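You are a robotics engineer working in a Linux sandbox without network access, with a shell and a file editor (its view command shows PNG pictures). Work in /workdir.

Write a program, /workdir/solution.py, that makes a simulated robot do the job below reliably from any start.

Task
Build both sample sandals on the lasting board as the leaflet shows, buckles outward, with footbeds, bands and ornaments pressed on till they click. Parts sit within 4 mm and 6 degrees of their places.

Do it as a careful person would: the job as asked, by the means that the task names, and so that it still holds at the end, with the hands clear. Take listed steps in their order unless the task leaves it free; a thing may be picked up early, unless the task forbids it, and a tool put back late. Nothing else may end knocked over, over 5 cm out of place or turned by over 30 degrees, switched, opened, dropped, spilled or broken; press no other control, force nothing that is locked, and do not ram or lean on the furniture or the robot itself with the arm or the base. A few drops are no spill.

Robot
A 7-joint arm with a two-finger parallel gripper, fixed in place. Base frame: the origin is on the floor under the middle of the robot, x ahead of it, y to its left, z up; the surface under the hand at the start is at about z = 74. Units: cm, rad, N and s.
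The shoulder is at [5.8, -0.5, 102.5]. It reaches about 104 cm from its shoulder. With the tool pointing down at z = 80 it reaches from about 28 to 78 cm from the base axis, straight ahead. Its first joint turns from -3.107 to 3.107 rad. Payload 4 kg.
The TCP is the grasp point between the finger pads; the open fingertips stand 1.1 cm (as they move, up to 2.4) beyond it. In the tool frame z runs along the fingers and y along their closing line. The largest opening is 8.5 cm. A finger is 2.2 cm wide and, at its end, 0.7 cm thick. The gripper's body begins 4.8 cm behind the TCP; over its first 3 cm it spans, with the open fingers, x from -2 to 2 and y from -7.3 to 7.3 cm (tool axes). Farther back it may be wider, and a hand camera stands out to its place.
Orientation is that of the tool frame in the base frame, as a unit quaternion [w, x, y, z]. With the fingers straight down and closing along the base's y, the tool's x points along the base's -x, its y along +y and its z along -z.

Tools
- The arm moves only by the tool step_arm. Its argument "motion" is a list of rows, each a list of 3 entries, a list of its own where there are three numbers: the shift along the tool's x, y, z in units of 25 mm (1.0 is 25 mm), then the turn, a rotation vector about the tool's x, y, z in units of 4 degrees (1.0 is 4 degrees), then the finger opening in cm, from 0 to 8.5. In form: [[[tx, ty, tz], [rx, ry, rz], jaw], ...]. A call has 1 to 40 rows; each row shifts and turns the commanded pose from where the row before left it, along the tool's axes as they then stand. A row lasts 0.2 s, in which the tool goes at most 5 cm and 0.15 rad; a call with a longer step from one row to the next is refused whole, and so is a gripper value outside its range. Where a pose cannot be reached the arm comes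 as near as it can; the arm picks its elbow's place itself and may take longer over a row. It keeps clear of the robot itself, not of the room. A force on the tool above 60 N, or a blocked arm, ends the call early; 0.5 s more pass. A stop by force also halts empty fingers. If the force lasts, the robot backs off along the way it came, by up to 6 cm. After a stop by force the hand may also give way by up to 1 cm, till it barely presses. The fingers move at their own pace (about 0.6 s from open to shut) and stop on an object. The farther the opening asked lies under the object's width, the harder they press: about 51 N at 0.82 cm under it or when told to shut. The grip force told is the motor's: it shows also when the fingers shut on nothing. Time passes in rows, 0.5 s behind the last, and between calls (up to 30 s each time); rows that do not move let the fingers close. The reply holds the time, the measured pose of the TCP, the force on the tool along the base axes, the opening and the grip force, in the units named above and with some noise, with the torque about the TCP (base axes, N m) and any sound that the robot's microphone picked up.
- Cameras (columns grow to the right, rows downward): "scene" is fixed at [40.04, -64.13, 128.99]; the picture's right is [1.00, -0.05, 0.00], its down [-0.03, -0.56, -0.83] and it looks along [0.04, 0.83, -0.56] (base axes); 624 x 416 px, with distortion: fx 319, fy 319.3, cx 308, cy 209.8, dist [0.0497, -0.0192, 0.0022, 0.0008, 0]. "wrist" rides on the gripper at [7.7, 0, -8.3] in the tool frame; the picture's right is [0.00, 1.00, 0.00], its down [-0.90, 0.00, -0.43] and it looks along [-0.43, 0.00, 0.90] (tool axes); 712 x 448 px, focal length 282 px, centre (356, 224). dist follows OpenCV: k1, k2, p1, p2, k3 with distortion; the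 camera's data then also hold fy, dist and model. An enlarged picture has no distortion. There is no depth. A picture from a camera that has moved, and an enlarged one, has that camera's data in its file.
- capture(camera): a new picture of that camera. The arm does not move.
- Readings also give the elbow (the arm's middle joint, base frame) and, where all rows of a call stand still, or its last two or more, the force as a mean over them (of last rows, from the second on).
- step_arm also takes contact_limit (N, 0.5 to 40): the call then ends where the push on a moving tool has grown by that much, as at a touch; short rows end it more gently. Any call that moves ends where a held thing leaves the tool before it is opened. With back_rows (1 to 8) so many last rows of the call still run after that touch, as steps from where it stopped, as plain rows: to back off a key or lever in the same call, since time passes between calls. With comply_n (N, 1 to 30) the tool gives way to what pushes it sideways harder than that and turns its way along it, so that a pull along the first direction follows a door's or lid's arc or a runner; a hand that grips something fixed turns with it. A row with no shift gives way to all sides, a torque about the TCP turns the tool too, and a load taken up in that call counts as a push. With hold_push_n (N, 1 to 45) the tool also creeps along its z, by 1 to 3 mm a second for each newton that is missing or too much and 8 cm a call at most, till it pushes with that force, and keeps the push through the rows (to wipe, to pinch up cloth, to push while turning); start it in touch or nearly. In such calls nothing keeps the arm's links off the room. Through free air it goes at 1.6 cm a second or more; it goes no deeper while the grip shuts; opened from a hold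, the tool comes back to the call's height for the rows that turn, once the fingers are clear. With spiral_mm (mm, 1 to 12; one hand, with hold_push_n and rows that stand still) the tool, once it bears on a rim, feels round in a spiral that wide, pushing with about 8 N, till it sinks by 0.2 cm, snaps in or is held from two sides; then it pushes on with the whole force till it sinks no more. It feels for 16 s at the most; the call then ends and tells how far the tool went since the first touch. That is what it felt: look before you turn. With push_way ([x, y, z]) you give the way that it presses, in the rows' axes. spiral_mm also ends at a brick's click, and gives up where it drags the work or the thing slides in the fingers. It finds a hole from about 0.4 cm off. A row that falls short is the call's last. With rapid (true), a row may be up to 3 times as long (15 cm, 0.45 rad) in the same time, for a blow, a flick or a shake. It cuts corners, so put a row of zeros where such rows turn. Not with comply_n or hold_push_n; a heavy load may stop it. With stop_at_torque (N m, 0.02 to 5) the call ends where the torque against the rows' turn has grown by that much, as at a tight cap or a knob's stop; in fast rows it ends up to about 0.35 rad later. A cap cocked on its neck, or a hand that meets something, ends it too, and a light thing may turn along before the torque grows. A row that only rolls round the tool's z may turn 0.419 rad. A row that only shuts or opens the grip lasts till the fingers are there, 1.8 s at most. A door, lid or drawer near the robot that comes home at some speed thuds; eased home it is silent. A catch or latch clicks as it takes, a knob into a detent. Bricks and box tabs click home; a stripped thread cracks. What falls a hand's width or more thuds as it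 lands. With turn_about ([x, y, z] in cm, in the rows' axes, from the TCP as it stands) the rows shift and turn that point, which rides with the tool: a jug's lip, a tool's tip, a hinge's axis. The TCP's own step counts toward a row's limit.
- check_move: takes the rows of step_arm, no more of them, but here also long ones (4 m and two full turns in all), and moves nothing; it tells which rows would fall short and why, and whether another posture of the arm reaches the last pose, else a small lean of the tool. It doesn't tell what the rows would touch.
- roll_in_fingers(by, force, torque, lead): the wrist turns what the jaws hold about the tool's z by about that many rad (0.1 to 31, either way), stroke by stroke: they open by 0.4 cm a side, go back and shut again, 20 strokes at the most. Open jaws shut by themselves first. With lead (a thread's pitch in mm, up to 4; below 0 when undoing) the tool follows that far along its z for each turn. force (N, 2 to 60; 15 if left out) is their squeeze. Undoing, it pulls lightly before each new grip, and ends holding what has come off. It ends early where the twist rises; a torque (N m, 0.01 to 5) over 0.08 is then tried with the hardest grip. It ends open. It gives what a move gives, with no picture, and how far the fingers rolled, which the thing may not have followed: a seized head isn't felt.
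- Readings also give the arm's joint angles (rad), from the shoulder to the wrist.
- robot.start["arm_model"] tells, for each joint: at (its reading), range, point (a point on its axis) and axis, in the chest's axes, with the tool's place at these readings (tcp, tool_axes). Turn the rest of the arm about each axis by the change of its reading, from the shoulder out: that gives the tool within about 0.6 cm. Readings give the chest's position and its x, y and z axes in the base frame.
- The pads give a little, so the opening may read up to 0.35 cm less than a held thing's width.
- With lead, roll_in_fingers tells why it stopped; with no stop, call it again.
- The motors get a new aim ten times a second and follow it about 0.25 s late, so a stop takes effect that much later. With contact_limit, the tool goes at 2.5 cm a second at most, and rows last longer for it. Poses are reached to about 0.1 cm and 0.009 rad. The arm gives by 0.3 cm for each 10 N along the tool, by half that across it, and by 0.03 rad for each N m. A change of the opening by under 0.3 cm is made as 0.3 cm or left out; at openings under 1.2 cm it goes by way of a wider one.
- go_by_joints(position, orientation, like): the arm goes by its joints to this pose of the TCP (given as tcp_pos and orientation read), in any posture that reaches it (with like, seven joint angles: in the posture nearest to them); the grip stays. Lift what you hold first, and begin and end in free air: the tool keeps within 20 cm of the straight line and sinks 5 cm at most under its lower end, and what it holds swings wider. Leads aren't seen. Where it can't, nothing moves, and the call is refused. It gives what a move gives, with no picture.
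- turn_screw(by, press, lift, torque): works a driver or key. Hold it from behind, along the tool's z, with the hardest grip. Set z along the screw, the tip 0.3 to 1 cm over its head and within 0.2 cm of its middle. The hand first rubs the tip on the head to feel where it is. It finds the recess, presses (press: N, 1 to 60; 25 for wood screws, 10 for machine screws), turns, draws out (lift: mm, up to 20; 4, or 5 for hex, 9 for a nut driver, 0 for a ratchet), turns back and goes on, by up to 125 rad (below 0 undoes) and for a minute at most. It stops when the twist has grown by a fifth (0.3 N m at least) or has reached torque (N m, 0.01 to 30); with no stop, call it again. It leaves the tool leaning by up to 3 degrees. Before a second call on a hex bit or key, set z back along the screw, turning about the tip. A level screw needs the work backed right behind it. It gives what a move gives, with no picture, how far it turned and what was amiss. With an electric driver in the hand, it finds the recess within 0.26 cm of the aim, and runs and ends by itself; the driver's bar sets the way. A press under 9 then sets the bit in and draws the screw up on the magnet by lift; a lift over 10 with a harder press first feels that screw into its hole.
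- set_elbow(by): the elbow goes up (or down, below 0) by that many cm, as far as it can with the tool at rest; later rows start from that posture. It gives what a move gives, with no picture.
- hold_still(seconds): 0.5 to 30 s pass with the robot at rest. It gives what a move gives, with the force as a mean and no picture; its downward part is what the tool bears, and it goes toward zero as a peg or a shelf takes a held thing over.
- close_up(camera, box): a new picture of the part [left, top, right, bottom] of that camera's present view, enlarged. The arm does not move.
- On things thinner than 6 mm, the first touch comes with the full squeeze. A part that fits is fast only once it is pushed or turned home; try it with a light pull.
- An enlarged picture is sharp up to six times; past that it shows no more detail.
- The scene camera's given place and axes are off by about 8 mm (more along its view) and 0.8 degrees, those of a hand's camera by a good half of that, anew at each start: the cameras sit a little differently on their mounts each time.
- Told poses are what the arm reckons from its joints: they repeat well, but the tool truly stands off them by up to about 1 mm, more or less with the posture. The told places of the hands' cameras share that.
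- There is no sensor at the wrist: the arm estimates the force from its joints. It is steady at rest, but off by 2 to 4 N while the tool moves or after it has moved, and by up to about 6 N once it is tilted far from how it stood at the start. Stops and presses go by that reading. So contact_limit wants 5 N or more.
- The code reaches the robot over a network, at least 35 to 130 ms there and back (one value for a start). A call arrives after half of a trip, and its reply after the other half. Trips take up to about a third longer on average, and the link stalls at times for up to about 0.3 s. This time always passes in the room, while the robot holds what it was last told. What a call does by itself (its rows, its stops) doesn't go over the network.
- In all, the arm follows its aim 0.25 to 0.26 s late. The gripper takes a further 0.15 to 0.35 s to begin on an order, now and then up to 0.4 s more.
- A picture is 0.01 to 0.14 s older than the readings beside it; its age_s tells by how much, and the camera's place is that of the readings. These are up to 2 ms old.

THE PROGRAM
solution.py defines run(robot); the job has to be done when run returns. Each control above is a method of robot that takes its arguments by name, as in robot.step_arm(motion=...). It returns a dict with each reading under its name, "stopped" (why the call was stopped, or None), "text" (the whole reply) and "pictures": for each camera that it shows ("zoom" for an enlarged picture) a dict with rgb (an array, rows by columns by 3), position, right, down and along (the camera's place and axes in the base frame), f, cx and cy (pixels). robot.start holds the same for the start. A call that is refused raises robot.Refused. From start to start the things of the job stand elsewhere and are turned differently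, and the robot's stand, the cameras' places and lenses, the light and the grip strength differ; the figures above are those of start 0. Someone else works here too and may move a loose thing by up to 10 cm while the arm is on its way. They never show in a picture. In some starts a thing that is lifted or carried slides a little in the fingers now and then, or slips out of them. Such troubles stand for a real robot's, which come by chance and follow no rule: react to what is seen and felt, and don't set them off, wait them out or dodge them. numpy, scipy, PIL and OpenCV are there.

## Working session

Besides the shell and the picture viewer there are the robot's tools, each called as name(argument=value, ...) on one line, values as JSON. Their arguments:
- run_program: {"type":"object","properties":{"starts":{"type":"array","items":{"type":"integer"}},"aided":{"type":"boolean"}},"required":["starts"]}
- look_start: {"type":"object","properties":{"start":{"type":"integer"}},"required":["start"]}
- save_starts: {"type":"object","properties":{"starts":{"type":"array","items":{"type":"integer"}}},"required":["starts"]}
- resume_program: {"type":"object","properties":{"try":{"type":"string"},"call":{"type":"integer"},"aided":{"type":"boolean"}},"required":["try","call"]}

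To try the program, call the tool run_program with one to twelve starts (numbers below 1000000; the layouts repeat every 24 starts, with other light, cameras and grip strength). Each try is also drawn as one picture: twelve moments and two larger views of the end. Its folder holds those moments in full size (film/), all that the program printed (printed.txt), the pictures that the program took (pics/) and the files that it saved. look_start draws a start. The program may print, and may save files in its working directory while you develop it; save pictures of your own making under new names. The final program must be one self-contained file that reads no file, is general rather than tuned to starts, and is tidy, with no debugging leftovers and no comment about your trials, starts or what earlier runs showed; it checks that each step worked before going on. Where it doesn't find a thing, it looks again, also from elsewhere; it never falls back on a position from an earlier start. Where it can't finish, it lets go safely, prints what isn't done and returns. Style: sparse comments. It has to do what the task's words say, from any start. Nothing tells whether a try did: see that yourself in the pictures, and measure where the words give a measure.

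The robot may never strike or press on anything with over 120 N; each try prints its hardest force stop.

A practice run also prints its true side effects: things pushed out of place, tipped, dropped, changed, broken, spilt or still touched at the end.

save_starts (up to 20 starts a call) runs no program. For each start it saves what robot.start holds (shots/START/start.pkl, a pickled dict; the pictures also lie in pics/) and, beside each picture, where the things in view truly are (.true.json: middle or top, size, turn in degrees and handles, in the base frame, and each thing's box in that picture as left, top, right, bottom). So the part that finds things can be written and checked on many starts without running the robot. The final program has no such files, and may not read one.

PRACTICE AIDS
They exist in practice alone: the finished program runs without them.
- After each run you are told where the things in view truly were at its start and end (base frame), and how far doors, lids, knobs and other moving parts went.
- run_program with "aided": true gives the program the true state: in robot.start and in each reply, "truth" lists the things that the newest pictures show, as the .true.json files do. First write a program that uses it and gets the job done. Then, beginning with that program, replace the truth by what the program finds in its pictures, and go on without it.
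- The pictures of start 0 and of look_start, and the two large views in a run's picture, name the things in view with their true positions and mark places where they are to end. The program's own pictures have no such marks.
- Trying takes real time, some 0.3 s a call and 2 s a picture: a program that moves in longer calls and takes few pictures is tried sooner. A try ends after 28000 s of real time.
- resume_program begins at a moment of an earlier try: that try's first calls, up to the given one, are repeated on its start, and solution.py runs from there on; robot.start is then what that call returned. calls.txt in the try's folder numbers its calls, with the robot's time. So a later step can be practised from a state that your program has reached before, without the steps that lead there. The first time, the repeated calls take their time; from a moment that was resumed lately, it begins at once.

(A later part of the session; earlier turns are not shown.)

```bash
cd /workdir; cat src/k_work.py
```

```text
# ---------------------------------------------------------------- building

TRIES = 18
SQUEEZE = 1.0
GUIDE_FORCE, FULL_FORCE = 16.0, 48.0
NUDGED = [0.5, 0.5, 0.15, 0.005, 0.005, 0.02]


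def padded(points, margin=1.0):
    return (points[:, None] + grid((-margin, margin), (-margin, margin), (0,))).reshape(-1, 3)


class Builder(Bench):
    """Puts the parts on, one by one."""

    def seat(self, part):
        return (part.base.pose if part.base else self.board) @ part.seat

    def miss(self, part, place):
        """How far a part at the place is from its seat at most: sideways, and in height."""
        return mismatch(part, place, self.seat(part))

    def add(self, part):
        if part.done: return  #DEV
        for _ in range(TRIES):
            try:
                if self.in_hand is not None:
                    self.put_aside()
                if part.pose is None:
                    self.find(part)
                self.advance(part)
            except (Trouble, self.arm.robot.Refused) as trouble:
                print(f'{part.name}: {trouble}')
                log('TROUBLE', trouble)  #DEV
                part.pose, part.upset = None, True
                self.regain_balance()
            checkpoint(self, part.name)  #DEV
            if part.done:
                return
            if part.vain_searches > 3:
                break
        raise Trouble(f'the {part.name} would not go on')

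    def regain_balance(self):
        """After a trouble: notes whether the part is still in the hand, and draws the hand up."""
        if self.in_hand is not None and self.width > THIN and not self.arm.squeezing:
            self.in_hand = None
        higher = shift(z=3) @ self.arm.aim
        if self.arm.tool[2, 3] < TABLE + 16 and self.room().arm_clearance(joints_for(higher)[0]) > 1.8:
            self.arm.glide(higher)

    def find(self, part):
        self.arm.grip(OPEN)
        near = self.arm.tool[:3, 3] * [1, 1, 0] + TABLE * Z
        views = [self.look_at(patch(shift(*near), (-18, 18), (-18, 18)), 42)]
        if part.upset:
            views.append(self.check_board())
            seat = self.seat(part)
            if np.linalg.norm((near - seat[:3, 3])[:2]) < 12 or part.vain_searches:
                with contextlib.suppress(Trouble):
                    part.pose, part.upset = self.study(part, seat[:3, 3], seat), False
        self.sweep(views, part)
        part.vain_searches = part.vain_searches + 1 if part.pose is None else 0
        if part.pose is None:
            self.forget_near(near, np.inf)
            raise Trouble('it was not found')

    def advance(self, part):
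        """Brings the part one move nearer to its seat."""
        sideways, height = self.miss(part, part.pose)
        if sideways < 0.5 and height < 0.9 and part.clicked:
            part.done = True
            return
        if sideways < 0.5 and height < 0.9 and part.presses < 3:
            return self.press_home(part)
        if sideways < 0.3 and height < 0.25:
            part.done = True
            return print(f'{part.name}: it sits home, but no click was heard')
        room = self.room(part)
        final = free_costs(room, part, self.seat(part), 2.0)[part.twins].min(0)
        here = free_costs(room, part, part.pose)
        direct = (here + final).min()
        log('advance', part.name, show(part.pose), 'direct', round(direct, 2), 'here', round(here.min(), 2), 'final', round(final.min(), 2))  #DEV
        flat = part.kind not in BANDS and part.pose[2, 2] > 0.99 and part.pose[2, 3] < TABLE + 0.3
        if flat and (np.isinf(here).all() or part.kind in THICKNESS and direct > final.min() + 1.5):
            worst = min(direct - 0.7, final.min() + 2.5) if np.isfinite(here).any() else np.inf
            drag = plan_drag(room, part, final, self.edge, worst)
            if drag is not None:
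                return self.drag(part, *drag)
        grasp, place = plan_transfer(room, part, here, final, self.edge)
        if grasp is None:
            return self.shove(part, *plan_shove(room, part))
        self.pick(part, grasp)
        if place is None:
            self.mount(part)
        else:
            self.put_down(place)

    def sighted(self, part, view, least):
        """Measures a resting part anew, if the view shows it near where it was last seen."""
        for play, angle in ((0.6, 0.1), (1.8, 0.35)):
            with contextlib.suppress(Trouble):
                place, share = fit_level([view], part.shape, part.pose, play, angle, self.around(part))
                log('sight', show(part.pose), show(place), round(share, 2))  #DEV
                if share > least:
                    part.pose = buckle_righted(view, part, place)
                    return True
        return False

    def approach(self, part, grasp):
        """Brings the hand over a resting part, making sure that this still lies where it was seen."""
        expected = apply(part.pose, part.points)
        self.go(shift(z=RISE) @ part.pose @ grasp)
        hidden = self.eyes.misses(apply(inv(self.arm.tool), expected)).mean() > 0.5
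        seen = not hidden and self.sighted(part, self.eyes.look(padded(expected, 1.5)), 0.62)
        if not seen and not self.sighted(part, self.look_at(padded(expected, 2.5), 30), 0.5):
            raise Trouble('it is not where it was')
        moved = np.linalg.norm(apply(part.pose, part.points) - expected, axis=1).max()
        goal = part.pose @ grasp
        if moved > 3 or moved > 0.5 and not self.room(part).allows(goal[None], self.arm.jaw, over=-0.1)[0]:
            raise Trouble('it lies otherwise than was thought')
        if not seen:
            self.go(shift(z=RISE) @ goal)
        self.arm.move(shift(z=RISE - 1) @ goal)
        return goal

    def forget_near(self, place, reach=16):
        for part in self.parts:
            if not part.done and part.pose is not None and np.linalg.norm(part.pose[:2, 3] - place[:2]) < reach:
                part.pose = None

    def drag(self, part, tool, way):
        log('drag', show(tool), way.round(1))  #DEV
        arm = self.arm
        arm.grip(PRESS_GAP)
        tool = self.approach(part, inv(part.pose) @ tool)
        arm.touch(shift(z=1) @ tool, step=0.4)
        if arm.tool[2, 3] < tool[2, 3] + 1.4:
            arm.touch(shift(z=0.2 - part.top[2]) @ tool)
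        part.pose = None
        if abs(arm.tool[2, 3] - tool[2, 3]) > 0.45:
            raise Trouble('the fingers did not come down on its top')
        arm.move(shift(z=-0.15) @ arm.aim)
        arm.move(shift(*way) @ arm.aim, step=0.6)
        arm.lift_off(3.5)
        self.find(part)

    def shove(self, part, tool, way):
        log('shove', show(tool), way.round(1))  #DEV
        arm = self.arm
        arm.grip(PRESS_GAP)
        tool = self.approach(part, inv(part.pose) @ tool)
        part.shoves += 1
        part.pose, part.upset = None, True
        arm.touch(tool, step=0.4)
        arm.touch(shift(*way) @ arm.aim, step=0.4)
        arm.glide(shift(*-0.3 * unit(way)) @ arm.aim)
        arm.lift_off(RISE)

    def pick(self, part, choice):
        arm, grasp, width = self.arm, part.grasps[choice], part.widths[choice]
        log('pick', grasp[:3, 3].round(2), 'width', round(width, 2), 'lean', np.degrees(np.arctan2((part.pose @ grasp)[2, 0], -(part.pose @ grasp)[2, 2])).round())  #DEV
        arm.grip(opening(width))
        goal = self.approach(part, grasp)
        # If it has to be picked up again, other grasps get their turn.
        alike = np.abs(part.grasps - grasp).max((1, 2)) < 0.7
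        part.costs = part.costs + 0.2 * alike * (part.picks > 0)
        part.picks += 1
        arm.touch(goal, step=0.4, near=0.35)
        if arm.tool[2, 3] > goal[2, 3] + 0.35:
            part.costs = part.costs + alike
            self.forget_near(goal[:3, 3])
            raise Trouble('the fingers came down on something')
        arm.grip(width - SQUEEZE)
        if abs(arm.gap - width) > 1 or width > THIN and not arm.squeezing:
            arm.grip(opening(width))
            raise Trouble('the fingers missed it')
        held = inv(arm.tool) @ part.pose
        self.in_hand, self.grasp, self.width, self.picked_at = part, grasp, width, goal
        self.held, self.grip_seen = shift(y=-(held @ grasp)[1, 3]) @ held, False
        arm.move(shift(z=RISE) @ arm.aim, step=1.5)

    def look_at_load(self):
        return self.eyes.look(padded(apply(self.arm.tool, self.load())))

    def weigh_up(self, view):
        """Measures how the part sits in the fingers; it may have slid and swung about their closing line."""
        part, expected = self.in_hand, view.tool @ self.held
        squeezed = (self.arm.gap - 0.16) / self.width if part.kind == 'outsole' else 1
        shape, pinch = part.shape.squeezed(self.held, squeezed), inv(self.held) @ shift(z=fingertip(self.width) - 0.5)
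        frame = pinch @ pose(turn(Y, np.arctan2(pinch[2, 0], pinch[2, 2])))
        guesses = [(expected, [0.3, 0.2, 0.25, 0.02, 0.03, 0.025]), (expected, [0.6, 0.15, 0.3, 0.03, 0.1, 0.2])]
        guesses += [(expected @ frame @ pose(turn(Y, swing)) @ inv(frame), [1.1, 0.15, 1.2, 0.03, 0.1, 0.04])
                    for swing in np.radians(sorted(range(-40, 41, 8), key=abs))]
        place, share = None, 0
        for k, (guess, spread) in enumerate(guesses):
            with contextlib.suppress(Trouble):
                found = fit([view], shape, guess, spread, frame, self.around(part))
                place, share = found if found[1] > share + 0.04 * (k > 0) else (place, share)
            if share > 0.87:
                break
        log('in hand', k, place is not None and tw(inv(view.tool) @ place @ inv(self.held)), round(share, 2))  #DEV
        self.grip_seen = share > 0.65
        if not self.grip_seen:
            raise Trouble('it has slid in the fingers')
        self.held = inv(view.tool) @ place
        if buckle_righted(view, part, place) is not place:
            raise Trouble('its buckle is on the other side')

    def let_go(self):
        part, arm = self.in_hand, self.arm
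        part.pose, self.in_hand = arm.tool @ self.held, None
        arm.grip(opening(self.width))
        arm.move(shift(z=RISE) @ arm.aim)

    def put_down(self, place):
        part, arm = self.in_hand, self.arm
        log('put down', show(place))  #DEV
        self.go(shift(z=RISE) @ place @ inv(self.held))
        if self.width > THIN:
            self.weigh_up(self.look_at_load())
        goal = place @ inv(self.held)
        arm.move(shift(z=3) @ goal)
        arm.touch(shift(z=0.6) @ goal, step=0.4)
        if arm.tool[2, 3] > goal[2, 3] + 0.9:
            self.forget_near(place[:3, 3])
            raise Trouble('something lies where it was to be put down')
        arm.touch(shift(z=-0.15) @ goal)
        self.let_go()
        part.pose = place
        if not part.lies_flat(place):
            part.pose, part.upset = None, True

    def put_aside(self):
        """Puts the part back where it was picked up, however it sits in the fingers."""
        part, sag = self.in_hand, TABLE - apply(self.picked_at, self.load())[:, 2].min()
        self.go(shift(z=4 + max(sag, 0)) @ self.picked_at)
        self.arm.touch(self.picked_at, step=0.3)
        self.let_go()
        part.pose = None

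    def hidden_share(self, tool, points):
        """How many of the points the hand and its load would hide from the camera."""
        eye, local = self.eyes.mount[:3, 3], apply(inv(tool), points)
        rays = local[:, None] + np.linspace(0, 1, 100)[:, None] * (eye - local)[:, None]
        return np.mean(self.eyes.misses(local) | self.in_hand.shape.contains(apply(inv(self.held), rays)).any(1))

    def hover(self, part):
        """Holds the part above its seat so that the camera sees both; returns which way round it will go on."""
        room, seat = self.room(), self.seat(part)
        goals = seat @ part.symmetries @ inv(self.held)
        feet = apply(seat, part.points[part.points[:, 2] < 0.01]) + part.depth * Z
        joints, slack = joints_for(goals)
        costs = (np.arccos(np.clip(-goals[:, 2, 2], -1, 1)) ** 2 + 4 * np.maximum(0.25 - slack, 0)
                 + 0.03 * np.abs(joints - self.arm.joints).max(1))
        for k in np.argsort(costs):
            if not room.allows(goals[k][None], opening(self.width), over=-0.25)[0]:
                continue
            heights, shares = part.depth + np.array([3, 4.5, 2]), (0, 0.5, 1)
            ahead = unit(goals[k][:3, 0] * [1, 1, 0])
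            if part.kind in THICKNESS:
                heights, shares = (heights, shares) if self.grip_seen else ((8, 9.5, 11), (1,))
                offsets = [seat[:3, 1] * way * 7.5 + up * Z for way in (-part.side, part.side) for up in heights]
            else:
                offsets = [across * np.cross(Z, ahead) - back * ahead + up * Z
                           for across, back, up in grid((0, 2.5, -2.5), (3, 2, 4.5, 1, 0, -2), heights)]
                offsets.sort(key=lambda offset: self.hidden_share(shift(*offset) @ goals[k], feet) // 0.26)
            for offset in offsets:
                tools = pose(p=offset * grid(shares, (1,))[:, [0, 0, 1]]) @ goals[k]
                if room.allows(tools, self.arm.gap, self.load(), over=0.3).all():
                    log('hover', (offset @ goals[k][:3, :3]).round(1))  #DEV
                    self.go(tools[-1])
                    return part.symmetries[k], offset[2]
        raise Trouble('it cannot be put on as it is held')

    def sight_base(self, part, view):
        """Measures the base in the same picture as the held part, so that the camera's errors cancel."""
        base = part.base if part.base and part.base.base else None
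        shape, expected = (base.shape, base.pose) if base else (self.board_shape, self.board)
        others = [(part.shape, view.tool @ self.held), *self.around(base)]
        level = shift(*shape.points.mean(0))
        across_view = level @ pose((inv(expected) @ view.camera)[:3, :3])
        place, share = None, 0
        for frame, spread in ((level, NUDGED), (level, [1.0, 1.0, 0.2, 0.005, 0.005, 0.03]),
                              (across_view, [0.7, 0.7, 0.4, 0.008, 0.008, 0.008])):
            found = fit([view], shape, expected, spread, frame, others)
            place, share = found if found[1] > share + 0.05 else (place, share)
            log('base', show(expected), tw(inv(expected) @ found[0]), round(found[1], 2))  #DEV
            if share > 0.7:
                break
        if share < 0.45:
            raise Trouble('its base is not where it was')
        if part.kind in BANDS:
            # Seen at a slant, the outline tells only roughly where along the sole the slots lie.
            slots = Shape()
            add_slots(slots, part.kind, part.side, THICKNESS['footbed'] - 0.07, 0.07)
            with contextlib.suppress(Trouble):
                closer, share = fit([view], slots, place, [0.35, 0.1, 0.01, 0.001, 0.001, 0.005],
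                                    shift(*slots.points.mean(0)), others)
                log('slots', tw(inv(place) @ closer), round(share, 2))  #DEV
                place = closer if share > 0.7 else place
        self.carry_along(place @ inv(expected), part.side if base else None)

    def has_turned(self):
        """Looks whether the held part has turned in the fingers since it was last seen."""
        before = self.held
        self.weigh_up(self.look_at_load())
        return apart(before, self.held)[1] > 0.07

    def push_on(self, part, goal):
        """Lowers the held part onto its seat and presses; tells whether it has gone in far enough to be let go."""
        arm, clicks, home = self.arm, self.arm.clicks, goal[2, 3]
        entered = home + (0.17 if part.kind in ORNAMENTS else 0.35 if part.base else 0.55)

        def on_rim():
            return arm.clicks == clicks and entered - 0.05 < arm.tool[2, 3] < home + part.depth + 0.3

        arm.touch(shift(z=part.depth + 0.5) @ goal, step=0.4)
        if part.kind == 'flower' and self.has_turned():
            return False
        if arm.tool[2, 3] < home + part.depth + 0.9:
            arm.glide(rest=1)
            arm.touch(shift(z=-0.2) @ goal)
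        log('touched', (arm.tool - goal)[:3, 3].round(2))  #DEV
        if part.base and on_rim():
            arm.press(GUIDE_FORCE, home + 0.12)
            log('guided', (arm.tool - goal)[:3, 3].round(2))  #DEV
        if part.base and on_rim():
            arm.feel_round(GUIDE_FORCE)
            log('felt', (arm.tool - goal)[:3, 3].round(2))  #DEV
        went_in = arm.tool[2, 3] < entered
        if went_in and part.clicks and arm.clicks == clicks:
            arm.press(FULL_FORCE, home - 0.3)
            log('pressed', (arm.tool - goal)[:3, 3].round(2))  #DEV
        part.clicked, part.presses = arm.clicks > clicks, 0
        if part.clicked and arm.tool[2, 3] > home + 0.1:
            # The snap can draw the sandal up to the hand, out of its recess.
            arm.glide(shift(z=-min(arm.tool[2, 3] - home + 0.1, 0.45)) @ arm.aim, step=0.15, rest=1)
            log('lowered', (arm.tool - goal)[:3, 3].round(2))  #DEV
        if went_in and part.kind not in THICKNESS and not part.clicked:
            # It may only have given way in the fingers.
            self.weigh_up(self.look_at_load())
            sideways, height = self.miss(part, arm.tool @ self.held)
            log('unclicked', round(sideways, 2), round(height, 2))  #DEV
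            went_in = sideways < 0.5 and height < part.depth - 0.15
        return went_in or part.clicked

    def mount(self, part):
        arm = self.arm
        if part.kind in THICKNESS:
            self.hover(part)
            self.weigh_up(self.look_at_load())
        for _ in range(4):
            turned, height = self.hover(part)
            both = np.vstack([apply(T, part.points) for T in (arm.tool @ self.held, self.seat(part))])
            view = self.eyes.look(padded(both, 1.5))
            self.weigh_up(view)
            if part.kind in ORNAMENTS and (self.grasp @ self.held)[2, 2] < 0.97:
                raise Trouble('it has tipped in the fingers')
            self.sight_base(part, view)
            goal = self.seat(part) @ turned @ inv(self.held)
            if not self.room().allows(goal[None], opening(self.width), over=-0.25)[0]:
                continue
            arm.move(shift(z=height) @ goal)
            if self.push_on(part, goal):
                self.let_go()
                part.pose = self.seat(part) @ turned
                return self.inspect(part)
            arm.move(shift(z=height + goal[2, 3] - arm.aim[2, 3]) @ arm.aim, step=0.6)
        raise Trouble('it does not go in')

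    def inspect(self, part):
        """Measures a part that has just been put on."""
        view = self.eyes.look(padded(apply(part.pose, part.points)))
        expected, others, best = part.pose, self.around(part), (None, 0)
        frame, rise = shift(*part.shape.points.mean(0)), 0.05 if part.clicked else 0.2
        for play, angle, search in ((0.1, 0.01, False), (0.5, 0.05, True)):
            found = fit([view], part.shape, expected, [play, play, rise, 0.01, 0.01, angle], frame, others, search)
            best = max(best, found, key=lambda other: other[1])
            log('inspect', tw(inv(self.seat(part)) @ best[0]), round(best[1], 2))  #DEV
            if best[1] > 0.75:
                break
        part.pose = best[0] if best[1] > 0.55 else expected if part.clicked else None
        if part.pose is None:
            raise Trouble('it is not on its seat')
        sideways, height = self.miss(part, part.pose)
        log('miss', round(sideways, 2), round(height, 2), part.clicked)  #DEV
        part.done = part.clicked or (not part.clicks and sideways < (0.35 if part.base else 0.21) and height < 0.3)

    def press_home(self, part):
        """Presses on top of a part that sits on its seat; an outsole is also eased into its recess."""
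        arm, clicks, seat = self.arm, self.arm.clicks, self.seat(part)
        spots = [part.top] if part.base else [part.top + x * X for x in (-9.5, 0, 3)]
        spot = max(spots, key=lambda spot: np.linalg.norm(apply(seat, spot) - apply(part.pose, spot)))
        point, along = apply(part.pose, spot), heading(seat[:, 0])
        tools = fingertip_poses(point, [along, along + np.pi])
        tool = first_allowed(self.room(part), tools, PRESS_GAP, [0 * Z, RISE * Z])
        if tool is None:
            raise Trouble('its top cannot be reached')
        arm.grip(PRESS_GAP)
        self.go(shift(z=3) @ tool)
        arm.move(shift(z=1.5) @ tool, rest=1)
        arm.touch(shift(z=-0.5) @ tool)
        if not part.base:
            way = (apply(seat, spot) - point) * [1, 1, 0]
            arm.move(shift(z=-0.15) @ arm.aim)
            arm.move(shift(*(way + 0.15 * unit(way))) @ arm.aim, step=0.15, rest=1)
        elif arm.clicks == clicks:
            arm.press(FULL_FORCE + 3 * part.presses if part.clicks else GUIDE_FORCE, tool[2, 3] - 1.5)
        part.presses += 1
        part.clicked = arm.clicks > clicks
        if part.clicked:
            part.pose = shift(z=(seat - part.pose)[2, 3]) @ part.pose
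        arm.lift_off(RISE)
        arm.grip(OPEN)
        self.inspect(part)

    def check(self):
        """Looks the finished sandals over against the board; returns the parts that are not seen to sit right."""
        self.arm.grip(OPEN)
        area = patch(self.board @ shift(z=BOARD_TOP + 3), (-13, 13), (-11, 11))
        doubtful = [part for part in self.parts if part.clicks]
        for yaw in (0, 1.6, -1.6, 2.5):
            view = self.look_at(area, 25, yaw=heading(self.board[:, 0]) + yaw)
            board = fit([view], self.board_shape, self.board, NUDGED, others=self.around(None))[0]
            doubtful = [part for part in doubtful if not self.sits_right(part, view, board)]
            if not doubtful:
                break
        return doubtful

    def sits_right(self, part, view, board):
        seat = functools.reduce(np.matmul, [other.seat for other in [part, *part.bases()][::-1]], board)
        try:
            place, share = fit([view], part.shape, board @ inv(self.board) @ part.pose,
                               [0.4, 0.4, 0.1, 0.01, 0.01, 0.05], others=self.around(part))
        except Trouble:
            return False
        log('check', part.name, tw(inv(seat) @ place), round(share, 2))  #DEV
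        return share > 0.5 and apart(place, seat)[0] < 0.4

    def stand_clear(self):
        """Leaves the hand empty, open and well above the bench."""
        arm = self.arm
        if self.in_hand is not None:
            try:
                self.put_aside()
            except Trouble:
                arm.glide(shift(z=TABLE - arm.tool[2, 3]) @ arm.tool, step=0.5, contact_limit=6)
                self.let_go()
        if arm.tool[2, 3] < TABLE + 20:
            for up in (14, 9, 4):
                if self.room().allows(shift(z=up) @ arm.aim[None], arm.jaw)[0]:
                    arm.glide(shift(z=up) @ arm.aim)
                    break
        arm.grip(OPEN)
```

```bash
cd /workdir; grep -v "step_arm\|swing\|view " runs/068_start587/log.txt | awk '/CHECKPOINT right midsole/,/CHECKPOINT left toe band/' | cut -c1-170 | head -120
```

```text
[123] CHECKPOINT right midsole
[123] advance left footbed (70.71,-27.52,74.00 y142.5 t0.0) direct 0.49 here 0.25 final 0.13
[123] pick [ 2.59 -0.19  2.31] width 5.59 lean 7.0
[126] sight (70.71,-27.52,74.00 y142.5 t0.0) (70.70,-27.42,74.00 y142.3 t0.0) 0.96
[130] hover [ 1.2 -7.5 -7.9]
[133] in hand 1 [-0.26 0.03 0.05 | 0.1 3.9 0.1] 0.98
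[133] hover [ 0.5 -7.5 -3.5]
[135] in hand 0 [0.02 0.00 -0.01 | 0.0 0.2 0.0] 1.0
[135] base (67.03,12.69,76.42 y89.8 t0.1) [-0.09 -0.07 -0.01 | 0.0 0.0 0.1] 0.93
[139] touched [0.02 0.03 0.22]
[143] pressed [0.01 0.02 0.08]
[146] inspect [-0.03 0.05 0.03 | 0.0 0.2 -0.2] 0.97
[146] miss 0.09 0.07 True
[146] CHECKPOINT left footbed
[146] advance right footbed (71.93,59.72,74.00 y-107.5 t0.0) direct inf here inf final 0.13
[146] drag (71.62,59.43,77.67 y-47.8 t147.0) [ -3.3 -18.7   0. ]
[150] sight (71.93,59.72,74.00 y-107.5 t0.0) (71.95,59.75,74.00 y-107.4 t0.0) 1.0
[161] CHECKPOINT right footbed
[161] advance right footbed (68.18,42.12,74.00 y-48.6 t0.0) direct 1.53 here 0.16 final 0.13
[161] pick [4.6  0.13 2.2 ] width 5.51 lean 0.0
[164] sight (68.18,42.12,74.00 y-48.6 t0.0) (68.23,42.06,74.00 y-48.6 t0.0) 0.93
[168] TROUBLE it cannot be put on as it is held
[169] CHECKPOINT right footbed
[178] board [-0.09 0.03 0.00 | 0.0 0.0 0.0] 1.0
[178] peaks ([69.3, 42.8], 0.43)
[187] fallen (np.float64(1.0), np.float64(0.98), np.float64(1.48)) (np.float64(0.99), np.float64(0.84), np.float64(1.27)) (np.float64(1.0), np.float64(0.69), np.float64(1
[187] study right footbed [69.31, 43.03, 75.0] [180, 182, 185, 187] (68.20,42.06,74.04 y-48.5 t0.0) 0.98
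[187] CHECKPOINT study
[187] advance right footbed (68.20,42.06,74.04 y-48.5 t0.0) direct 1.52 here 0.16 final 0.13
[187] pick [4.6  0.13 2.2 ] width 5.51 lean 0.0
[190] sight (68.20,42.06,74.04 y-48.5 t0.0) (68.29,42.04,74.04 y-48.5 t0.0) 0.98
[194] TROUBLE it cannot be put on as it is held
[195] CHECKPOINT right footbed
[204] board [-0.11 0.03 0.00 | 0.0 0.0 0.1] 1.0
[204] peaks ([69.2, 42.9], 0.43)
[212] fallen (np.float64(1.0), np.float64(0.99), np.float64(1.49)) (np.float64(0.97), np.float64(0.67), np.float64(1.05)) (np.float64(0.97), np.float64(0.57), np.float64(
[212] study right footbed [69.27, 42.89, 75.0] [206, 208, 210, 212] (68.22,42.06,74.06 y-48.3 t0.1) 0.99
[212] CHECKPOINT study
[212] advance right footbed (68.22,42.06,74.06 y-48.3 t0.1) direct 1.96 here 0.16 final 0.13
[212] drag (68.92,42.12,77.67 y94.1 t171.0) [-4.7  1.7  0. ]
[215] sight (68.22,42.06,74.06 y-48.3 t0.1) (68.21,42.15,74.06 y-48.3 t0.1) 0.98
[225] CHECKPOINT right footbed
[225] advance right footbed (63.90,43.92,74.00 y-58.3 t0.0) direct 0.9 here 0.16 final 0.13
[225] pick [2.6  0.18 2.19] width 5.59 lean 0.0
[228] sight (63.90,43.92,74.00 y-58.3 t0.0) (63.93,43.84,74.00 y-58.4 t0.0) 0.92
[232] TROUBLE it cannot be put on as it is held
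[233] CHECKPOINT right footbed
[242] board [-0.12 0.05 -0.00 | 0.0 0.0 0.1] 1.0
[242] peaks ([65.1, 44.5], 0.43)
[251] fallen (np.float64(1.0), np.float64(0.99), np.float64(1.49)) (np.float64(1.0), np.float64(0.87), np.float64(1.32)) (np.float64(1.0), np.float64(0.83), np.float64(1.
[251] study right footbed [65.17, 44.53, 75.0] [244, 246, 249, 251] (63.95,43.87,74.15 y-58.4 t0.2) 0.99
[251] CHECKPOINT study
[251] advance right footbed (63.95,43.87,74.15 y-58.4 t0.2) direct 1.34 here 0.36 final 0.13
[251] pick [2.6  0.18 2.19] width 5.59 lean -0.0
[254] sight (63.95,43.87,74.15 y-58.4 t0.2) (64.02,43.85,74.15 y-58.4 t0.2) 1.0
[258] TROUBLE it cannot be put on as it is held
[259] CHECKPOINT right footbed
[268] board [-0.11 0.02 -0.00 | 0.0 0.0 0.0] 1.0
[268] peaks ([65.2, 44.5], 0.43)
[277] fallen (np.float64(1.0), np.float64(0.98), np.float64(1.48)) (np.float64(1.0), np.float64(0.92), np.float64(1.37)) (np.float64(1.0), np.float64(0.84), np.float64(1.
[277] study right footbed [65.18, 44.51, 75.0] [270, 272, 275, 277] (64.01,43.80,74.11 y-58.5 t0.1) 0.98
[277] CHECKPOINT study
[277] advance right footbed (64.01,43.80,74.11 y-58.5 t0.1) direct 1.66 here 0.49 final 0.13
[277] pick [4.6  0.13 2.2 ] width 5.51 lean -0.0
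[280] sight (64.01,43.80,74.11 y-58.5 t0.1) (64.09,43.76,74.11 y-58.5 t0.1) 0.98
[284] TROUBLE it cannot be put on as it is held
[285] CHECKPOINT right footbed
[294] board [-0.12 -0.01 0.00 | 0.0 0.0 0.0] 1.0
[294] peaks ([65.3, 44.5], 0.43)
[303] fallen (np.float64(1.0), np.float64(0.98), np.float64(1.48)) (np.float64(1.0), np.float64(0.83), np.float64(1.26)) (np.float64(0.94), np.float64(0.55), np.float64(0
[303] study right footbed [65.27, 44.53, 75.0] [296, 298, 301, 303] (64.01,43.76,74.12 y-58.2 t0.3) 0.98
[303] CHECKPOINT study
[303] advance right footbed (64.01,43.76,74.12 y-58.2 t0.3) direct 1.7 here 0.51 final 0.13
[303] pick [7.39 0.02 2.31] width 5.59 lean -7.0
[306] sight (64.01,43.76,74.12 y-58.2 t0.3) (64.11,43.75,74.12 y-58.1 t0.3) 0.89
[310] TROUBLE it cannot be put on as it is held
[311] CHECKPOINT right footbed
[320] board [-0.11 -0.00 0.00 | 0.0 0.0 0.0] 1.0
[320] peaks ([65.3, 44.4], 0.43)
[329] fallen (np.float64(1.0), np.float64(0.98), np.float64(1.48)) (np.float64(1.0), np.float64(0.97), np.float64(1.45)) (np.float64(1.0), np.float64(0.89), np.float64(1.
[329] study right footbed [65.4, 44.58, 75.0] [322, 324, 327, 329] (64.19,43.83,74.14 y-58.0 t0.3) 0.98
[329] CHECKPOINT study
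[329] advance right footbed (64.19,43.83,74.14 y-58.0 t0.3) direct 1.8 here 0.56 final 0.13
[329] pick [2.6  0.18 2.19] width 5.59 lean 0.0
[332] sight (64.19,43.83,74.14 y-58.0 t0.3) (64.26,43.84,74.14 y-58.0 t0.3) 0.97
[336] hover [ 0.2  7.5 -8. ]
[339] in hand 0 [0.01 0.04 0.04 | -0.1 -0.1 -0.1] 0.98
[339] hover [ 0.3  7.5 -3.5]
[341] in hand 0 [-0.00 -0.00 0.00 | -0.0 -0.0 -0.0] 0.98
[341] base (67.10,23.30,76.46 y89.6 t0.1) [-0.08 0.10 0.00 | -0.0 0.0 0.1] 0.94
[345] touched [ 0.07 -0.05  0.15]
[350] pressed [ 0.1  -0.1  -0.06]
[353] inspect [0.06 -0.08 0.02 | 0.0 -0.1 -0.4] 0.99
[353] miss 0.17 0.03 True
[353] CHECKPOINT right footbed
[353] advance left instep band (54.97,-28.08,75.10 y27.9 t90.0) direct inf here 0.0 final 0.0
[353] pick [1.34 0.   1.6 ] width 4.7 lean 4.0
[356] sight (54.97,-28.08,75.10 y27.9 t90.0) (54.92,-28.11,75.10 y27.8 t90.0) 0.94
[360] put down (61.32,-20.55,75.10 y-15.0 t90.0)
[362] in hand 0 [-0.03 0.04 -0.00 | 0.1 -0.2 0.7] 1.0
[367] CHECKPOINT left instep band
[367] advance left instep band (61.32,-20.55,75.10 y-15.0 t90.0) direct 2.17 here 0.0 final 0.0
[367] pick [1.46 0.   3.11] width 4.7 lean -40.0
[370] sight (61.32,-20.55,75.10 y-15.0 t90.0) (61.49,-20.58,75.10 y-15.2 t90.0) 0.92
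[374] hover [ 4.   0.  -0.8]
[377] in hand 0 [-0.01 0.03 -0.01 | -0.3 0.0 -0.3] 0.94
[377] base (66.91,12.67,77.43 y89.7 t0.2) [0.02 0.00 0.05 | -0.0 -0.0 0.1] 0.94
[377] slots [-0.03 0.00 0.00 | -0.0 0.0 0.0] 0.95
[381] touched [0.07 0.06 0.06]
[388] pressed [ 0.19  0.04 -0.28]
[391] inspect [-0.02 -0.02 0.00 | -0.1 -0.0 0.0] 0.55
[391] inspect [-0.13 -0.09 -0.02 | -0.0 0.1 0.3] 0.97
[391] miss 0.17 0.03 True
[391] CHECKPOINT left instep band
[391] advance right instep band (39.28,48.89,75.10 y-5.8 t90.0) direct inf here 0.0 final 0.0
[391] pick [1.34 0.   1.6 ] width 4.7 lean -4.0
[396] sight (39.28,48.89,75.10 y-5.8 t90.0) (39.36,48.92,75.10 y-5.8 t90.0) 0.94
[400] put down (54.68,48.55,75.10 y165.0 t90.0)
[402] in hand 0 [0.05 0.02 0.01 | -0.1 -0.3 -0.9] 0.99
[407] CHECKPOINT right instep band
```

```bash
cd /workdir; cat src/j_plan.py; cat src/f_room.py
```

```text
# ---------------------------------------------------------------- choosing grasps

RISE = 6.5
REGRASP_COST = 2.0
PRESS_GAP = 0.8
THIN = 1.0


def opening(width):
    return min(OPEN, round(width + 1.4, 1))


def corner_heights(tools, widths):
    """How high the lowest corner of the gripping fingers is."""
    across, aside, along, height = np.moveaxis(tools[..., 2, :], -1, 0)
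    return height + fingertip(widths - 0.2) * along - 1.1 * np.abs(across) - widths / 2 * np.abs(aside)


def reach_costs(part, places, lean_cost=1.0):
    """The cost of each grasp of the part at each place, as far as the arm and the surface under the part go."""
    tools = places[:, None] @ part.grasps
    floor = (places[:, 2, :3] @ part.points.T).min(1) + places[:, 2, 3]
    fine = ((tools[..., 2, 2] < -0.47) & (np.abs(tools[..., 2, 1]) < 0.5)
            & (corner_heights(tools, part.widths) > floor[:, None] + 0.1)
            & (tools[..., 2, :] @ [10, 0, -7.9, 1] > TABLE + 0.6)
            & ((part.widths > THIN) | (np.abs(places[:, 2, :1]) > 0.9)))
    costs = np.full(fine.shape, np.inf)
    if fine.any():
        (low, slack), (high, more) = joints_for(tools[fine]), joints_for(shift(z=RISE) @ tools[fine])
        slack = np.where(np.abs(high - low).max(1) < 0.7, np.minimum(slack, more), -1)
        costs[fine] = np.where(slack > 0, 4 * np.maximum(0.25 - slack, 0), np.inf)
    return costs + part.costs + lean_cost * np.arccos(np.clip(-tools[..., 2, 2], -1, 1)) ** 2


def free_costs(room, part, place, lean_cost=1.0):
    """The cost of each grasp of the part at one place, infinite where the arm or the hand would touch something."""
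    costs = reach_costs(part, place[None], lean_cost)[0]
    for width in np.unique(part.widths):
        some = np.isfinite(costs) & (part.widths == width)
        if some.any():
            tools = place @ part.grasps[some]
            snug = np.where(room.allows(tools, opening(width) + 0.8 * (opening(width) < 7.7)), 0, 0.3)
            costs[some] += np.where(room.allows(tools, opening(width)), snug, np.inf)
    return costs


def elbow_room(room, edge):
    """For each cell of the table, how far away the nearest thing is."""
    taken = (room.heights > TABLE + 0.1) | (drawn([(edge + EXTENT) / CELL], room.heights.shape) == 0)
    foot = apply(room.leaflet, grid((1.5, LEAFLET_SIDE[-1, 0]), (-LEAFLET_WIDTH / 2, LEAFLET_WIDTH / 2), (0,)))
    taken |= drawn([(hull_of(foot) + EXTENT) / CELL], taken.shape) > 0
    return cv2.distanceTransform((~taken).astype(np.uint8), cv2.DIST_L2, 3) * CELL


def spare_places(room, part, edge):
    """Poses in which the part could be put down on the table for another grasp, and what each costs."""
    clear = elbow_room(room, edge)
    spots = grid(np.arange(-90, 90, 2.0), np.arange(-90, 90, 2.0), (0,))
    radius = np.linalg.norm(spots[:, :2] - SHOULDER[:2], axis=1)
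    keep = (radius > 36) & (radius < 84) & (clear[tuple(cells(spots).T[::-1])] > 2.5)
    spots, radius = spots[keep], radius[keep]
    # A part that slips out of the fingers may skid some way, so it is kept from the table's edge.
    risks = np.maximum(2 - KDTree(resample(edge, 2.0)[0]).query(spots)[0] / 10, 0)
    places, costs = [], []
    as_it_is = [part.set_down(part.pose[:3, :3])] * (part.kind not in THICKNESS and not part.lies_flat(part.pose))
    for rest, yaw in itertools.product(part.rests + as_it_is, np.radians(range(0, 360, 15))):
        turned = planar(0, 0, yaw) @ rest
        at = cells(spots[:, None] + apply(turned, part.bulk))
        margin = clear[at[..., 1], at[..., 0]].min(1)
        cost = (np.exp(-margin / 2) + np.abs(radius - 56) / 60 + risks
                + np.linalg.norm(spots[:, :2] - part.pose[:2, 3], axis=1) / 70)
        cost[margin < 1.2] = np.inf
        for _ in range(10):
            if not np.isfinite(cost).any():
                break
            best = cost.argmin()
            places.append(shift(*spots[best]) @ turned)
            costs.append(cost[best])
            cost[np.linalg.norm(spots - spots[best], axis=1) < 8] = np.inf
    return np.array(places).reshape(-1, 4, 4), np.array(costs)


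def plan_transfer(room, part, here, final, edge):
    """The first move on the cheapest way to the part's seat: a grasp, and where to put it down (None: on its seat).

    here and final are the costs of the grasps where the part lies and on its seat. With no way, the grasp is None.
    """
    if (here + final).min() < REGRASP_COST + final.min() + 0.7:
        return (here + final).argmin(), None
    if not np.isfinite(here).any() or not np.isfinite(final).any():
        return None, None
    places, extra = spare_places(room, part, edge)
    there, checked = reach_costs(part, places)[:, part.twins].min(1), np.zeros(len(places), bool)
    for _ in range(400):
        holding, resting = [final], []
        for _ in range(3 * (len(places) > 0)):
            resting.append((there + holding[-1]).min(1) + extra + REGRASP_COST)
            holding.append((there + resting[-1][:, None]).min(0))
        totals = here + np.array(holding)
        stops, first = np.unravel_index(totals.argmin(), totals.shape)
        if np.isinf(totals.min()):
            break
        way, grasp = [], first
        for left in range(stops - 1, -1, -1):
            way.append((there[:, grasp] + resting[left]).argmin())
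            grasp = (there[way[-1]] + holding[left]).argmin()
        if not way:
            return first, None
        if checked[way].all():
            turned = free_costs(room, part, places[way[0]])[part.twins[:, first]].argmin()
            return first, places[way[0]] @ part.symmetries[turned]
        for k in way:
            there[k], checked[k] = free_costs(room, part, places[k])[part.twins].min(0), True
    return None, None


def fingertip_poses(point, yaws):
    """Tool poses, upright ones first, that set the nearly shut fingertips on a point of a level surface."""
    lean, yaw = grid(np.radians(sorted(range(-42, 61, 3), key=abs)), yaws).T
    R = pointing_down(yaw, lean)
    tools = pose(R, point + 1.1 * np.sign(lean)[:, None] * R[..., 0] - fingertip(PRESS_GAP) * R[..., 2])
    return tools[joints_for(tools)[1] > 0]


def first_allowed(room, tools, gap, moves, load=None):
    """The first of the tool poses from which each of the moves leads to a free pose."""
    for some in np.array_split(tools, len(tools) // 40 + 1):
        for move in moves:
            some = some[room.allows(shift(*move) @ some, gap, load)]
        if len(some):
            return some[0]
    return None


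def dragged(part, spot, way, rate):
    """The poses through which the part goes when a spot of it is dragged; it swings behind by up to rate rad a cm."""
    lever = (spot - apply(part.pose, part.shape.points.mean(0)))[:2]
    angle = (heading(lever) - heading(way) + np.pi) % (2 * np.pi) - np.pi
    share, rate = np.linspace(0, 1, 9)[1:], rate * (np.linalg.norm(lever) > 2.5)
    turned = 2 * np.arctan(np.tan(angle / 2) * np.exp(-rate * share * np.linalg.norm(way))) - angle
    return pose(turn(Z, turned), spot + share[:, None] * way) @ shift(*-spot) @ part.pose


def plan_drag(room, part, final, edge, worst):
    """A tool pose on top of the part and a shift that drags it to where its grasp costs less than worst.

    With no limit on that cost, a place from which it must be regrasped will do, or else one that is nearer.
    """
    clear, alone, final = elbow_room(room, edge), Room(room.camera), np.minimum(final, 10)
    alone.add(part.shape, part.pose)
    spots = apply(part.pose, grid((-7.2, 0, 4.5) if part.kind in THICKNESS else (0,), (0,), part.top[2:]))

    def margins(places):
        at = cells(part.bulk @ np.swapaxes(places[:, :3, :3], 1, 2) + places[:, None, :3, 3])
        return clear[at[..., 1], at[..., 0]]

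    options, now = [], margins(part.pose[None])[0]
    for spot, yaw, length in itertools.product(spots, np.radians(range(0, 360, 20)), (5, 9, 14, 19)):
        way = length * turn(Z, yaw) @ X
        paths = [dragged(part, spot, way, rate) for rate in (0.04, 0, 0.075)]
        place, free = paths[0][-1], np.array([margins(path) for path in paths])
        if free[0].min() >= min(now.min() - 0.2, 0.8) and free[0, -1].min() > 1.2:
            brushing = np.maximum(np.minimum(now - 0.2, 0.8) - free, 0).sum(-1).max()
            cost = length / 20 + min(brushing, 4) + np.exp(-free[0, -1].min() / 1.5)
            options.append((cost + (reach_costs(part, place[None])[0] + final).min(), spot, way, place))
            before, after = (np.linalg.norm((T[:3, 3] - SHOULDER)[:2]) for T in (part.pose, place))
            if 56 < after < before - 3:
                options.append((cost + after / 3, spot, way, None))
    for cost, spot, way, place in sorted(options, key=lambda option: option[0]):
        if cost < worst:
            tools = fingertip_poses(spot, heading(spot - SHOULDER) + np.radians(range(-90, 270, 30)))
            tools = tools[alone.hand_clearance(shift(z=0.2) @ tools, PRESS_GAP)[0] > 0]
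            moves = [RISE * Z, *np.linspace(0 * way, way, 5), way + 3 * Z]
            tool = first_allowed(room, tools, PRESS_GAP, moves)
            if tool is not None and (place is None or (free_costs(room, part, place) + final).min() < worst):
                return tool, way
    return None


def plan_shove(room, part):
    """A tool pose beside the part and a shift that topples it or pushes it into the open."""
    points = apply(part.pose, part.shape.points)
    top = points[points[:, 2] > points[:, 2].max() - 0.5]
    alone = Room(room.camera)
    alone.add(part.shape, part.pose)
    ways = turn(Z, np.radians(range(0, 360, 15))) @ X
    paths = points + np.arange(1, 7)[:, None, None] * ways[:, None, None]
    blocked = ((room.height(paths) > paths[..., 2] + 0.3) | (room.to_leaflet(paths) < 1)).mean((1, 2))
    radius = np.linalg.norm((points.mean(0) + 4 * ways - SHOULDER)[:, :2], axis=1)
    face_down = ways @ part.pose[:3, 2] * (part.kind not in BANDS)
    costs = (6 * blocked + np.ptp(points @ ways.T, axis=0) / part.size + np.abs(radius - 56) / 15 + face_down
             + np.random.default_rng(part.shoves).uniform(0, 0.4 * part.shoves, len(ways)))
    for way, run_up in itertools.product(ways[np.argsort(costs)], (2.0, 3.0, 4.5)):
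        first = top[(top @ way).argmin()]
        spot = (first + top.mean(0)) / 2
        spot = np.r_[(spot - way * (run_up + (spot - first) @ way))[:2], top[:, 2].max() - 0.6]
        tools = fingertip_poses(spot, heading(way) + np.radians(range(0, 360, 45)))
        tools = tools[alone.hand_clearance(tools, PRESS_GAP)[0] > 0]
        way = way * (run_up + 2.5)
        tool = first_allowed(room, tools, PRESS_GAP, [0 * Z, way, way / 2, RISE * Z, way + RISE * Z])
        if tool is not None:
            return tool, way
    raise Trouble('it can neither be gripped nor pushed')


# ---------------------------------------------------------------- keeping clear

CELL, EXTENT = 0.2, 125.0
MAST = np.array([-5.0, 16.0])


def box_points(box, step):
    middle, half = box[:3], box[3:]
    points = grid(*(np.linspace(-1, 1, int(np.ceil(2 * h / step)) + 1) for h in half))
    return middle + points[(np.abs(points) == 1).sum(1) >= 2] * half


@functools.lru_cache(None)
def hand_points(gap):
    """Points over the hand in the tool frame, and how far each keeps above things."""
    boxes = hand_boxes(gap)
    fingers = np.vstack([box_points(box, 0.75) for box in boxes[[2, 3, 5, 6]]])
    housings = np.array([[8.3, 0, -9.7, 1.7, 1.3, 1.8], [-2.8, 0, -11, 2.8, 1.9, 2.5], [3.9, 0, -15.8, 3.9, 4.7, 1.8]])
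    body = [box_points(box, 1.6) for box in [*boxes[[0, 1, 4, 7]], *housings]]
    body = np.vstack(body + [np.c_[circle(4.0, count=12), np.full(12, z)] for z in (-10, -14, -18)])
    return np.vstack([fingers, body]), np.r_[np.full(len(fingers), 0.03), np.full(len(body), 0.5)]


def cells(points):
    return np.clip(((points[..., :2] + EXTENT) / CELL).astype(np.int32), 0, int(2 * EXTENT / CELL) - 1)


class Room:
    """What stands about: heights over the table, the leaflet, the scene camera and the robot's mast."""

    def __init__(self, camera, leaflet=None, level=TABLE):
        self.camera, self.leaflet = camera, leaflet
        self.heights = np.full((int(2 * EXTENT / CELL),) * 2, level, np.float32)

    def add(self, shape, T, margin=0.25):
        for low, high in shape.hulls:
            low, high = apply(T, low), apply(T, high)
            upright = abs(unit(high[0] - low[0])[2]) > 0.99
            self.fill(low[:, :2] if upright else hull_of(np.vstack([low, high])), max(*low[:, 2], *high[:, 2]), margin)

    def fill(self, outline, top, margin):
        corners = (outline + EXTENT) / CELL - 0.5
        low = np.maximum(corners.min(0) - margin / CELL - 1, 0).astype(int)
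        high = (corners.max(0) + margin / CELL + 3).astype(int)
        patch = self.heights[low[1]:high[1], low[0]:high[0]]
        patch[swollen(drawn([corners - low], patch.shape), margin / CELL) & (patch < top)] = top

    def height(self, points):
        at = cells(points)
        return self.heights[at[..., 1], at[..., 0]]

    def to_leaflet(self, points):
        """Distance from the leaflet, or a little less."""
        if self.leaflet is None:
            return np.full(points.shape[:-1], 99.0)
        q = apply(inv(self.leaflet), points)
        along = unit(np.diff(LEAFLET_SIDE, axis=0))
        out = np.c_[along[:, 1], -along[:, 0]]
        across = (q[..., ::2] @ out.T - (LEAFLET_SIDE[:-1] * out).sum(1)).max(-1)
        return np.hypot(np.maximum(across, 0), np.maximum(np.abs(q[..., 1]) - LEAFLET_WIDTH / 2, 0))

    def to_tall_things(self, points):
        return np.min([self.to_leaflet(points), np.linalg.norm(points - self.camera, axis=-1) - 4,
                       np.linalg.norm(points[..., :2] - MAST, axis=-1) - 4], 0)

    def arm_clearance(self, joints):
        elbow, wrist, tool = links(joints)
        palm = tool[..., :3, 3] - 12 * tool[..., :3, 2]
        clearance = np.inf
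        for a, b, radius in ((SHOULDER + 0 * elbow, elbow, 4.7), (elbow, wrist, 4.6), (wrist, palm, 4.2)):
            axis = a[..., None, :] + np.linspace(0, 1, 18)[:, None] * (b - a)[..., None, :]
            clearance = np.minimum(clearance, self.to_tall_things(axis).min(-1) - radius)
        return np.minimum(clearance, (axis[..., 2] - self.height(axis)).min(-1) - 8)

    def hand_clearance(self, tools, gap, load=None):
        """Height to spare over things, and distance from the leaflet and the camera."""
        points, keep = hand_points(round(gap, 1))
        if load is not None:
            points, keep = np.vstack([points, load]), np.r_[keep, np.zeros(len(load))]
        over, beside = np.zeros((2, len(tools)))
        for k in range(0, len(tools), 500):
            world = points @ np.swapaxes(tools[k:k + 500, :3, :3], 1, 2) + tools[k:k + 500, None, :3, 3]
            over[k:k + 500] = (world[..., 2] - self.height(world) - keep).min(1)
            beside[k:k + 500] = self.to_tall_things(world).min(1)
        return over, beside

    def allows(self, tools, gap, load=None, over=0.0, beside=1.0):
        """Which of the tool poses the arm reaches without touching anything."""
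        joints, slack = joints_for(tools)
        good = slack > 0
        if good.any():
            good[good] = self.arm_clearance(joints[good]) > beside
        if good.any():
            above, away = self.hand_clearance(tools[good], gap, load)
            good[good] = (above > over) & (away > beside)
        return good

    def clearances(self, joints, gap, load):
        return self.arm_clearance(joints), *self.hand_clearance(links(joints)[2], gap, load)

    def passable(self, start, goal, gap, load):
        """Whether the joints can go evenly from start to goal with room to spare."""
        count = int(np.abs(goal - start).max() / 0.04 + np.abs(goal - start)[:4].max() / 0.015) + 3
        joints = np.linspace(start, goal, count)
        ease = np.clip(np.abs(joints[:, None] - [start, goal]).max(2) / 0.15, 0, 1)
        for free, wanted in zip(self.clearances(joints, gap, load), (1.8, 1.5, 1.8)):
            if (free < (np.minimum(free[[0, -1]] - 0.15, wanted) * (1 - ease) + wanted * ease).min(1)).any():
                return False
        return True

    def route(self, start, goal, gap, load=None, trail=()):
        """Postures that lead to goal, if there is a way; trail holds those by which the arm has come."""
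        stops = np.array([*ways_out(start), *ways_out(goal), *ways_round(start, goal), *trail])
        stops = np.vstack([stops, *(np.c_[stops[:, :6], np.full(len(stops), end[6])][np.abs(stops[:, 6] - end[6]) > 0.5]
                                    for end in (start, goal))])
        stops = np.vstack([start, goal, stops[np.min(self.clearances(stops, gap, load), 0) > 0.8]])
        places = links(stops)[2][:, :3, 3]
        costs = 12 + np.linalg.norm(places[:, None] - places, axis=2) + 4 * np.abs(stops[:, None] - stops).max(2)
        checked = set()
        while True:
            before = dijkstra(costs, indices=0, return_predecessors=True)[1]
            if before[1] < 0:
                return None
            path = [1]
            while path[0] != 0:
                path.insert(0, before[path[0]])
            for leg in zip(path, path[1:]):
                if leg not in checked and not self.passable(stops[leg[0]], stops[leg[1]], gap, load):
                    costs[leg] = np.inf
                    break
                checked.add(leg)
            else:
                return [hop for a, b in zip(path, path[1:]) for hop in hops(stops[a], stops[b])]


def ways_out(joints):
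    """Postures above and beside the given one."""
    tool = links(joints)[2]
    inward = unit((SHOULDER - tool[:3, 3]) * [1, 1, 0])
    for up, back in [(5, 0), (5, 4), (11, 0), (11, 8), (20, 0), (20, 12), (34, 5), (34, 18), (0, 8), (0, -8)]:
        moved, slack = joints_for(shift(*(up * Z + back * inward)) @ tool)
        if slack > -0.1:
            yield moved
    for lift in (0.12, 0.3, 0.55):
        yield joints - lift * np.eye(7)[1]
    for aside, up in itertools.product((-0.35, -0.08, 0.08, 0.35), (0, 5)):
        yield joints_for(shift(z=up) @ tool)[0] + aside * np.eye(7)[0]


def ways_round(start, goal):
    """Postures with the hand pointing down, between two others and to either side of them."""
    low, high = sorted((start[0], goal[0]))
    way, reach, height = grid(np.arange(low - 0.8, high + 0.9, 0.4), (32, 48, 64), (18, 38)).T
    R = pointing_down(way)
    joints, slack = joints_for(pose(R, SHOULDER * [1, 1, 0] + reach[:, None] * R[..., 0] + np.outer(TABLE + height, Z)))
    return joints[slack > 0]


def hops(start, goal):
    """Splits a move of the joints into pieces in which the tool keeps near a straight line."""
    places = links(np.linspace(start, goal, 11))[2][:, :3, 3]
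    bulge = np.linalg.norm(places - np.linspace(places[0], places[-1], 11), axis=1).max()
    if bulge < 9 and places[:, 2].min() > places[[0, -1], 2].min() - 2.5:
        return [goal]
    middle = (start + goal) / 2
    return hops(start, middle) + hops(middle, goal)
```

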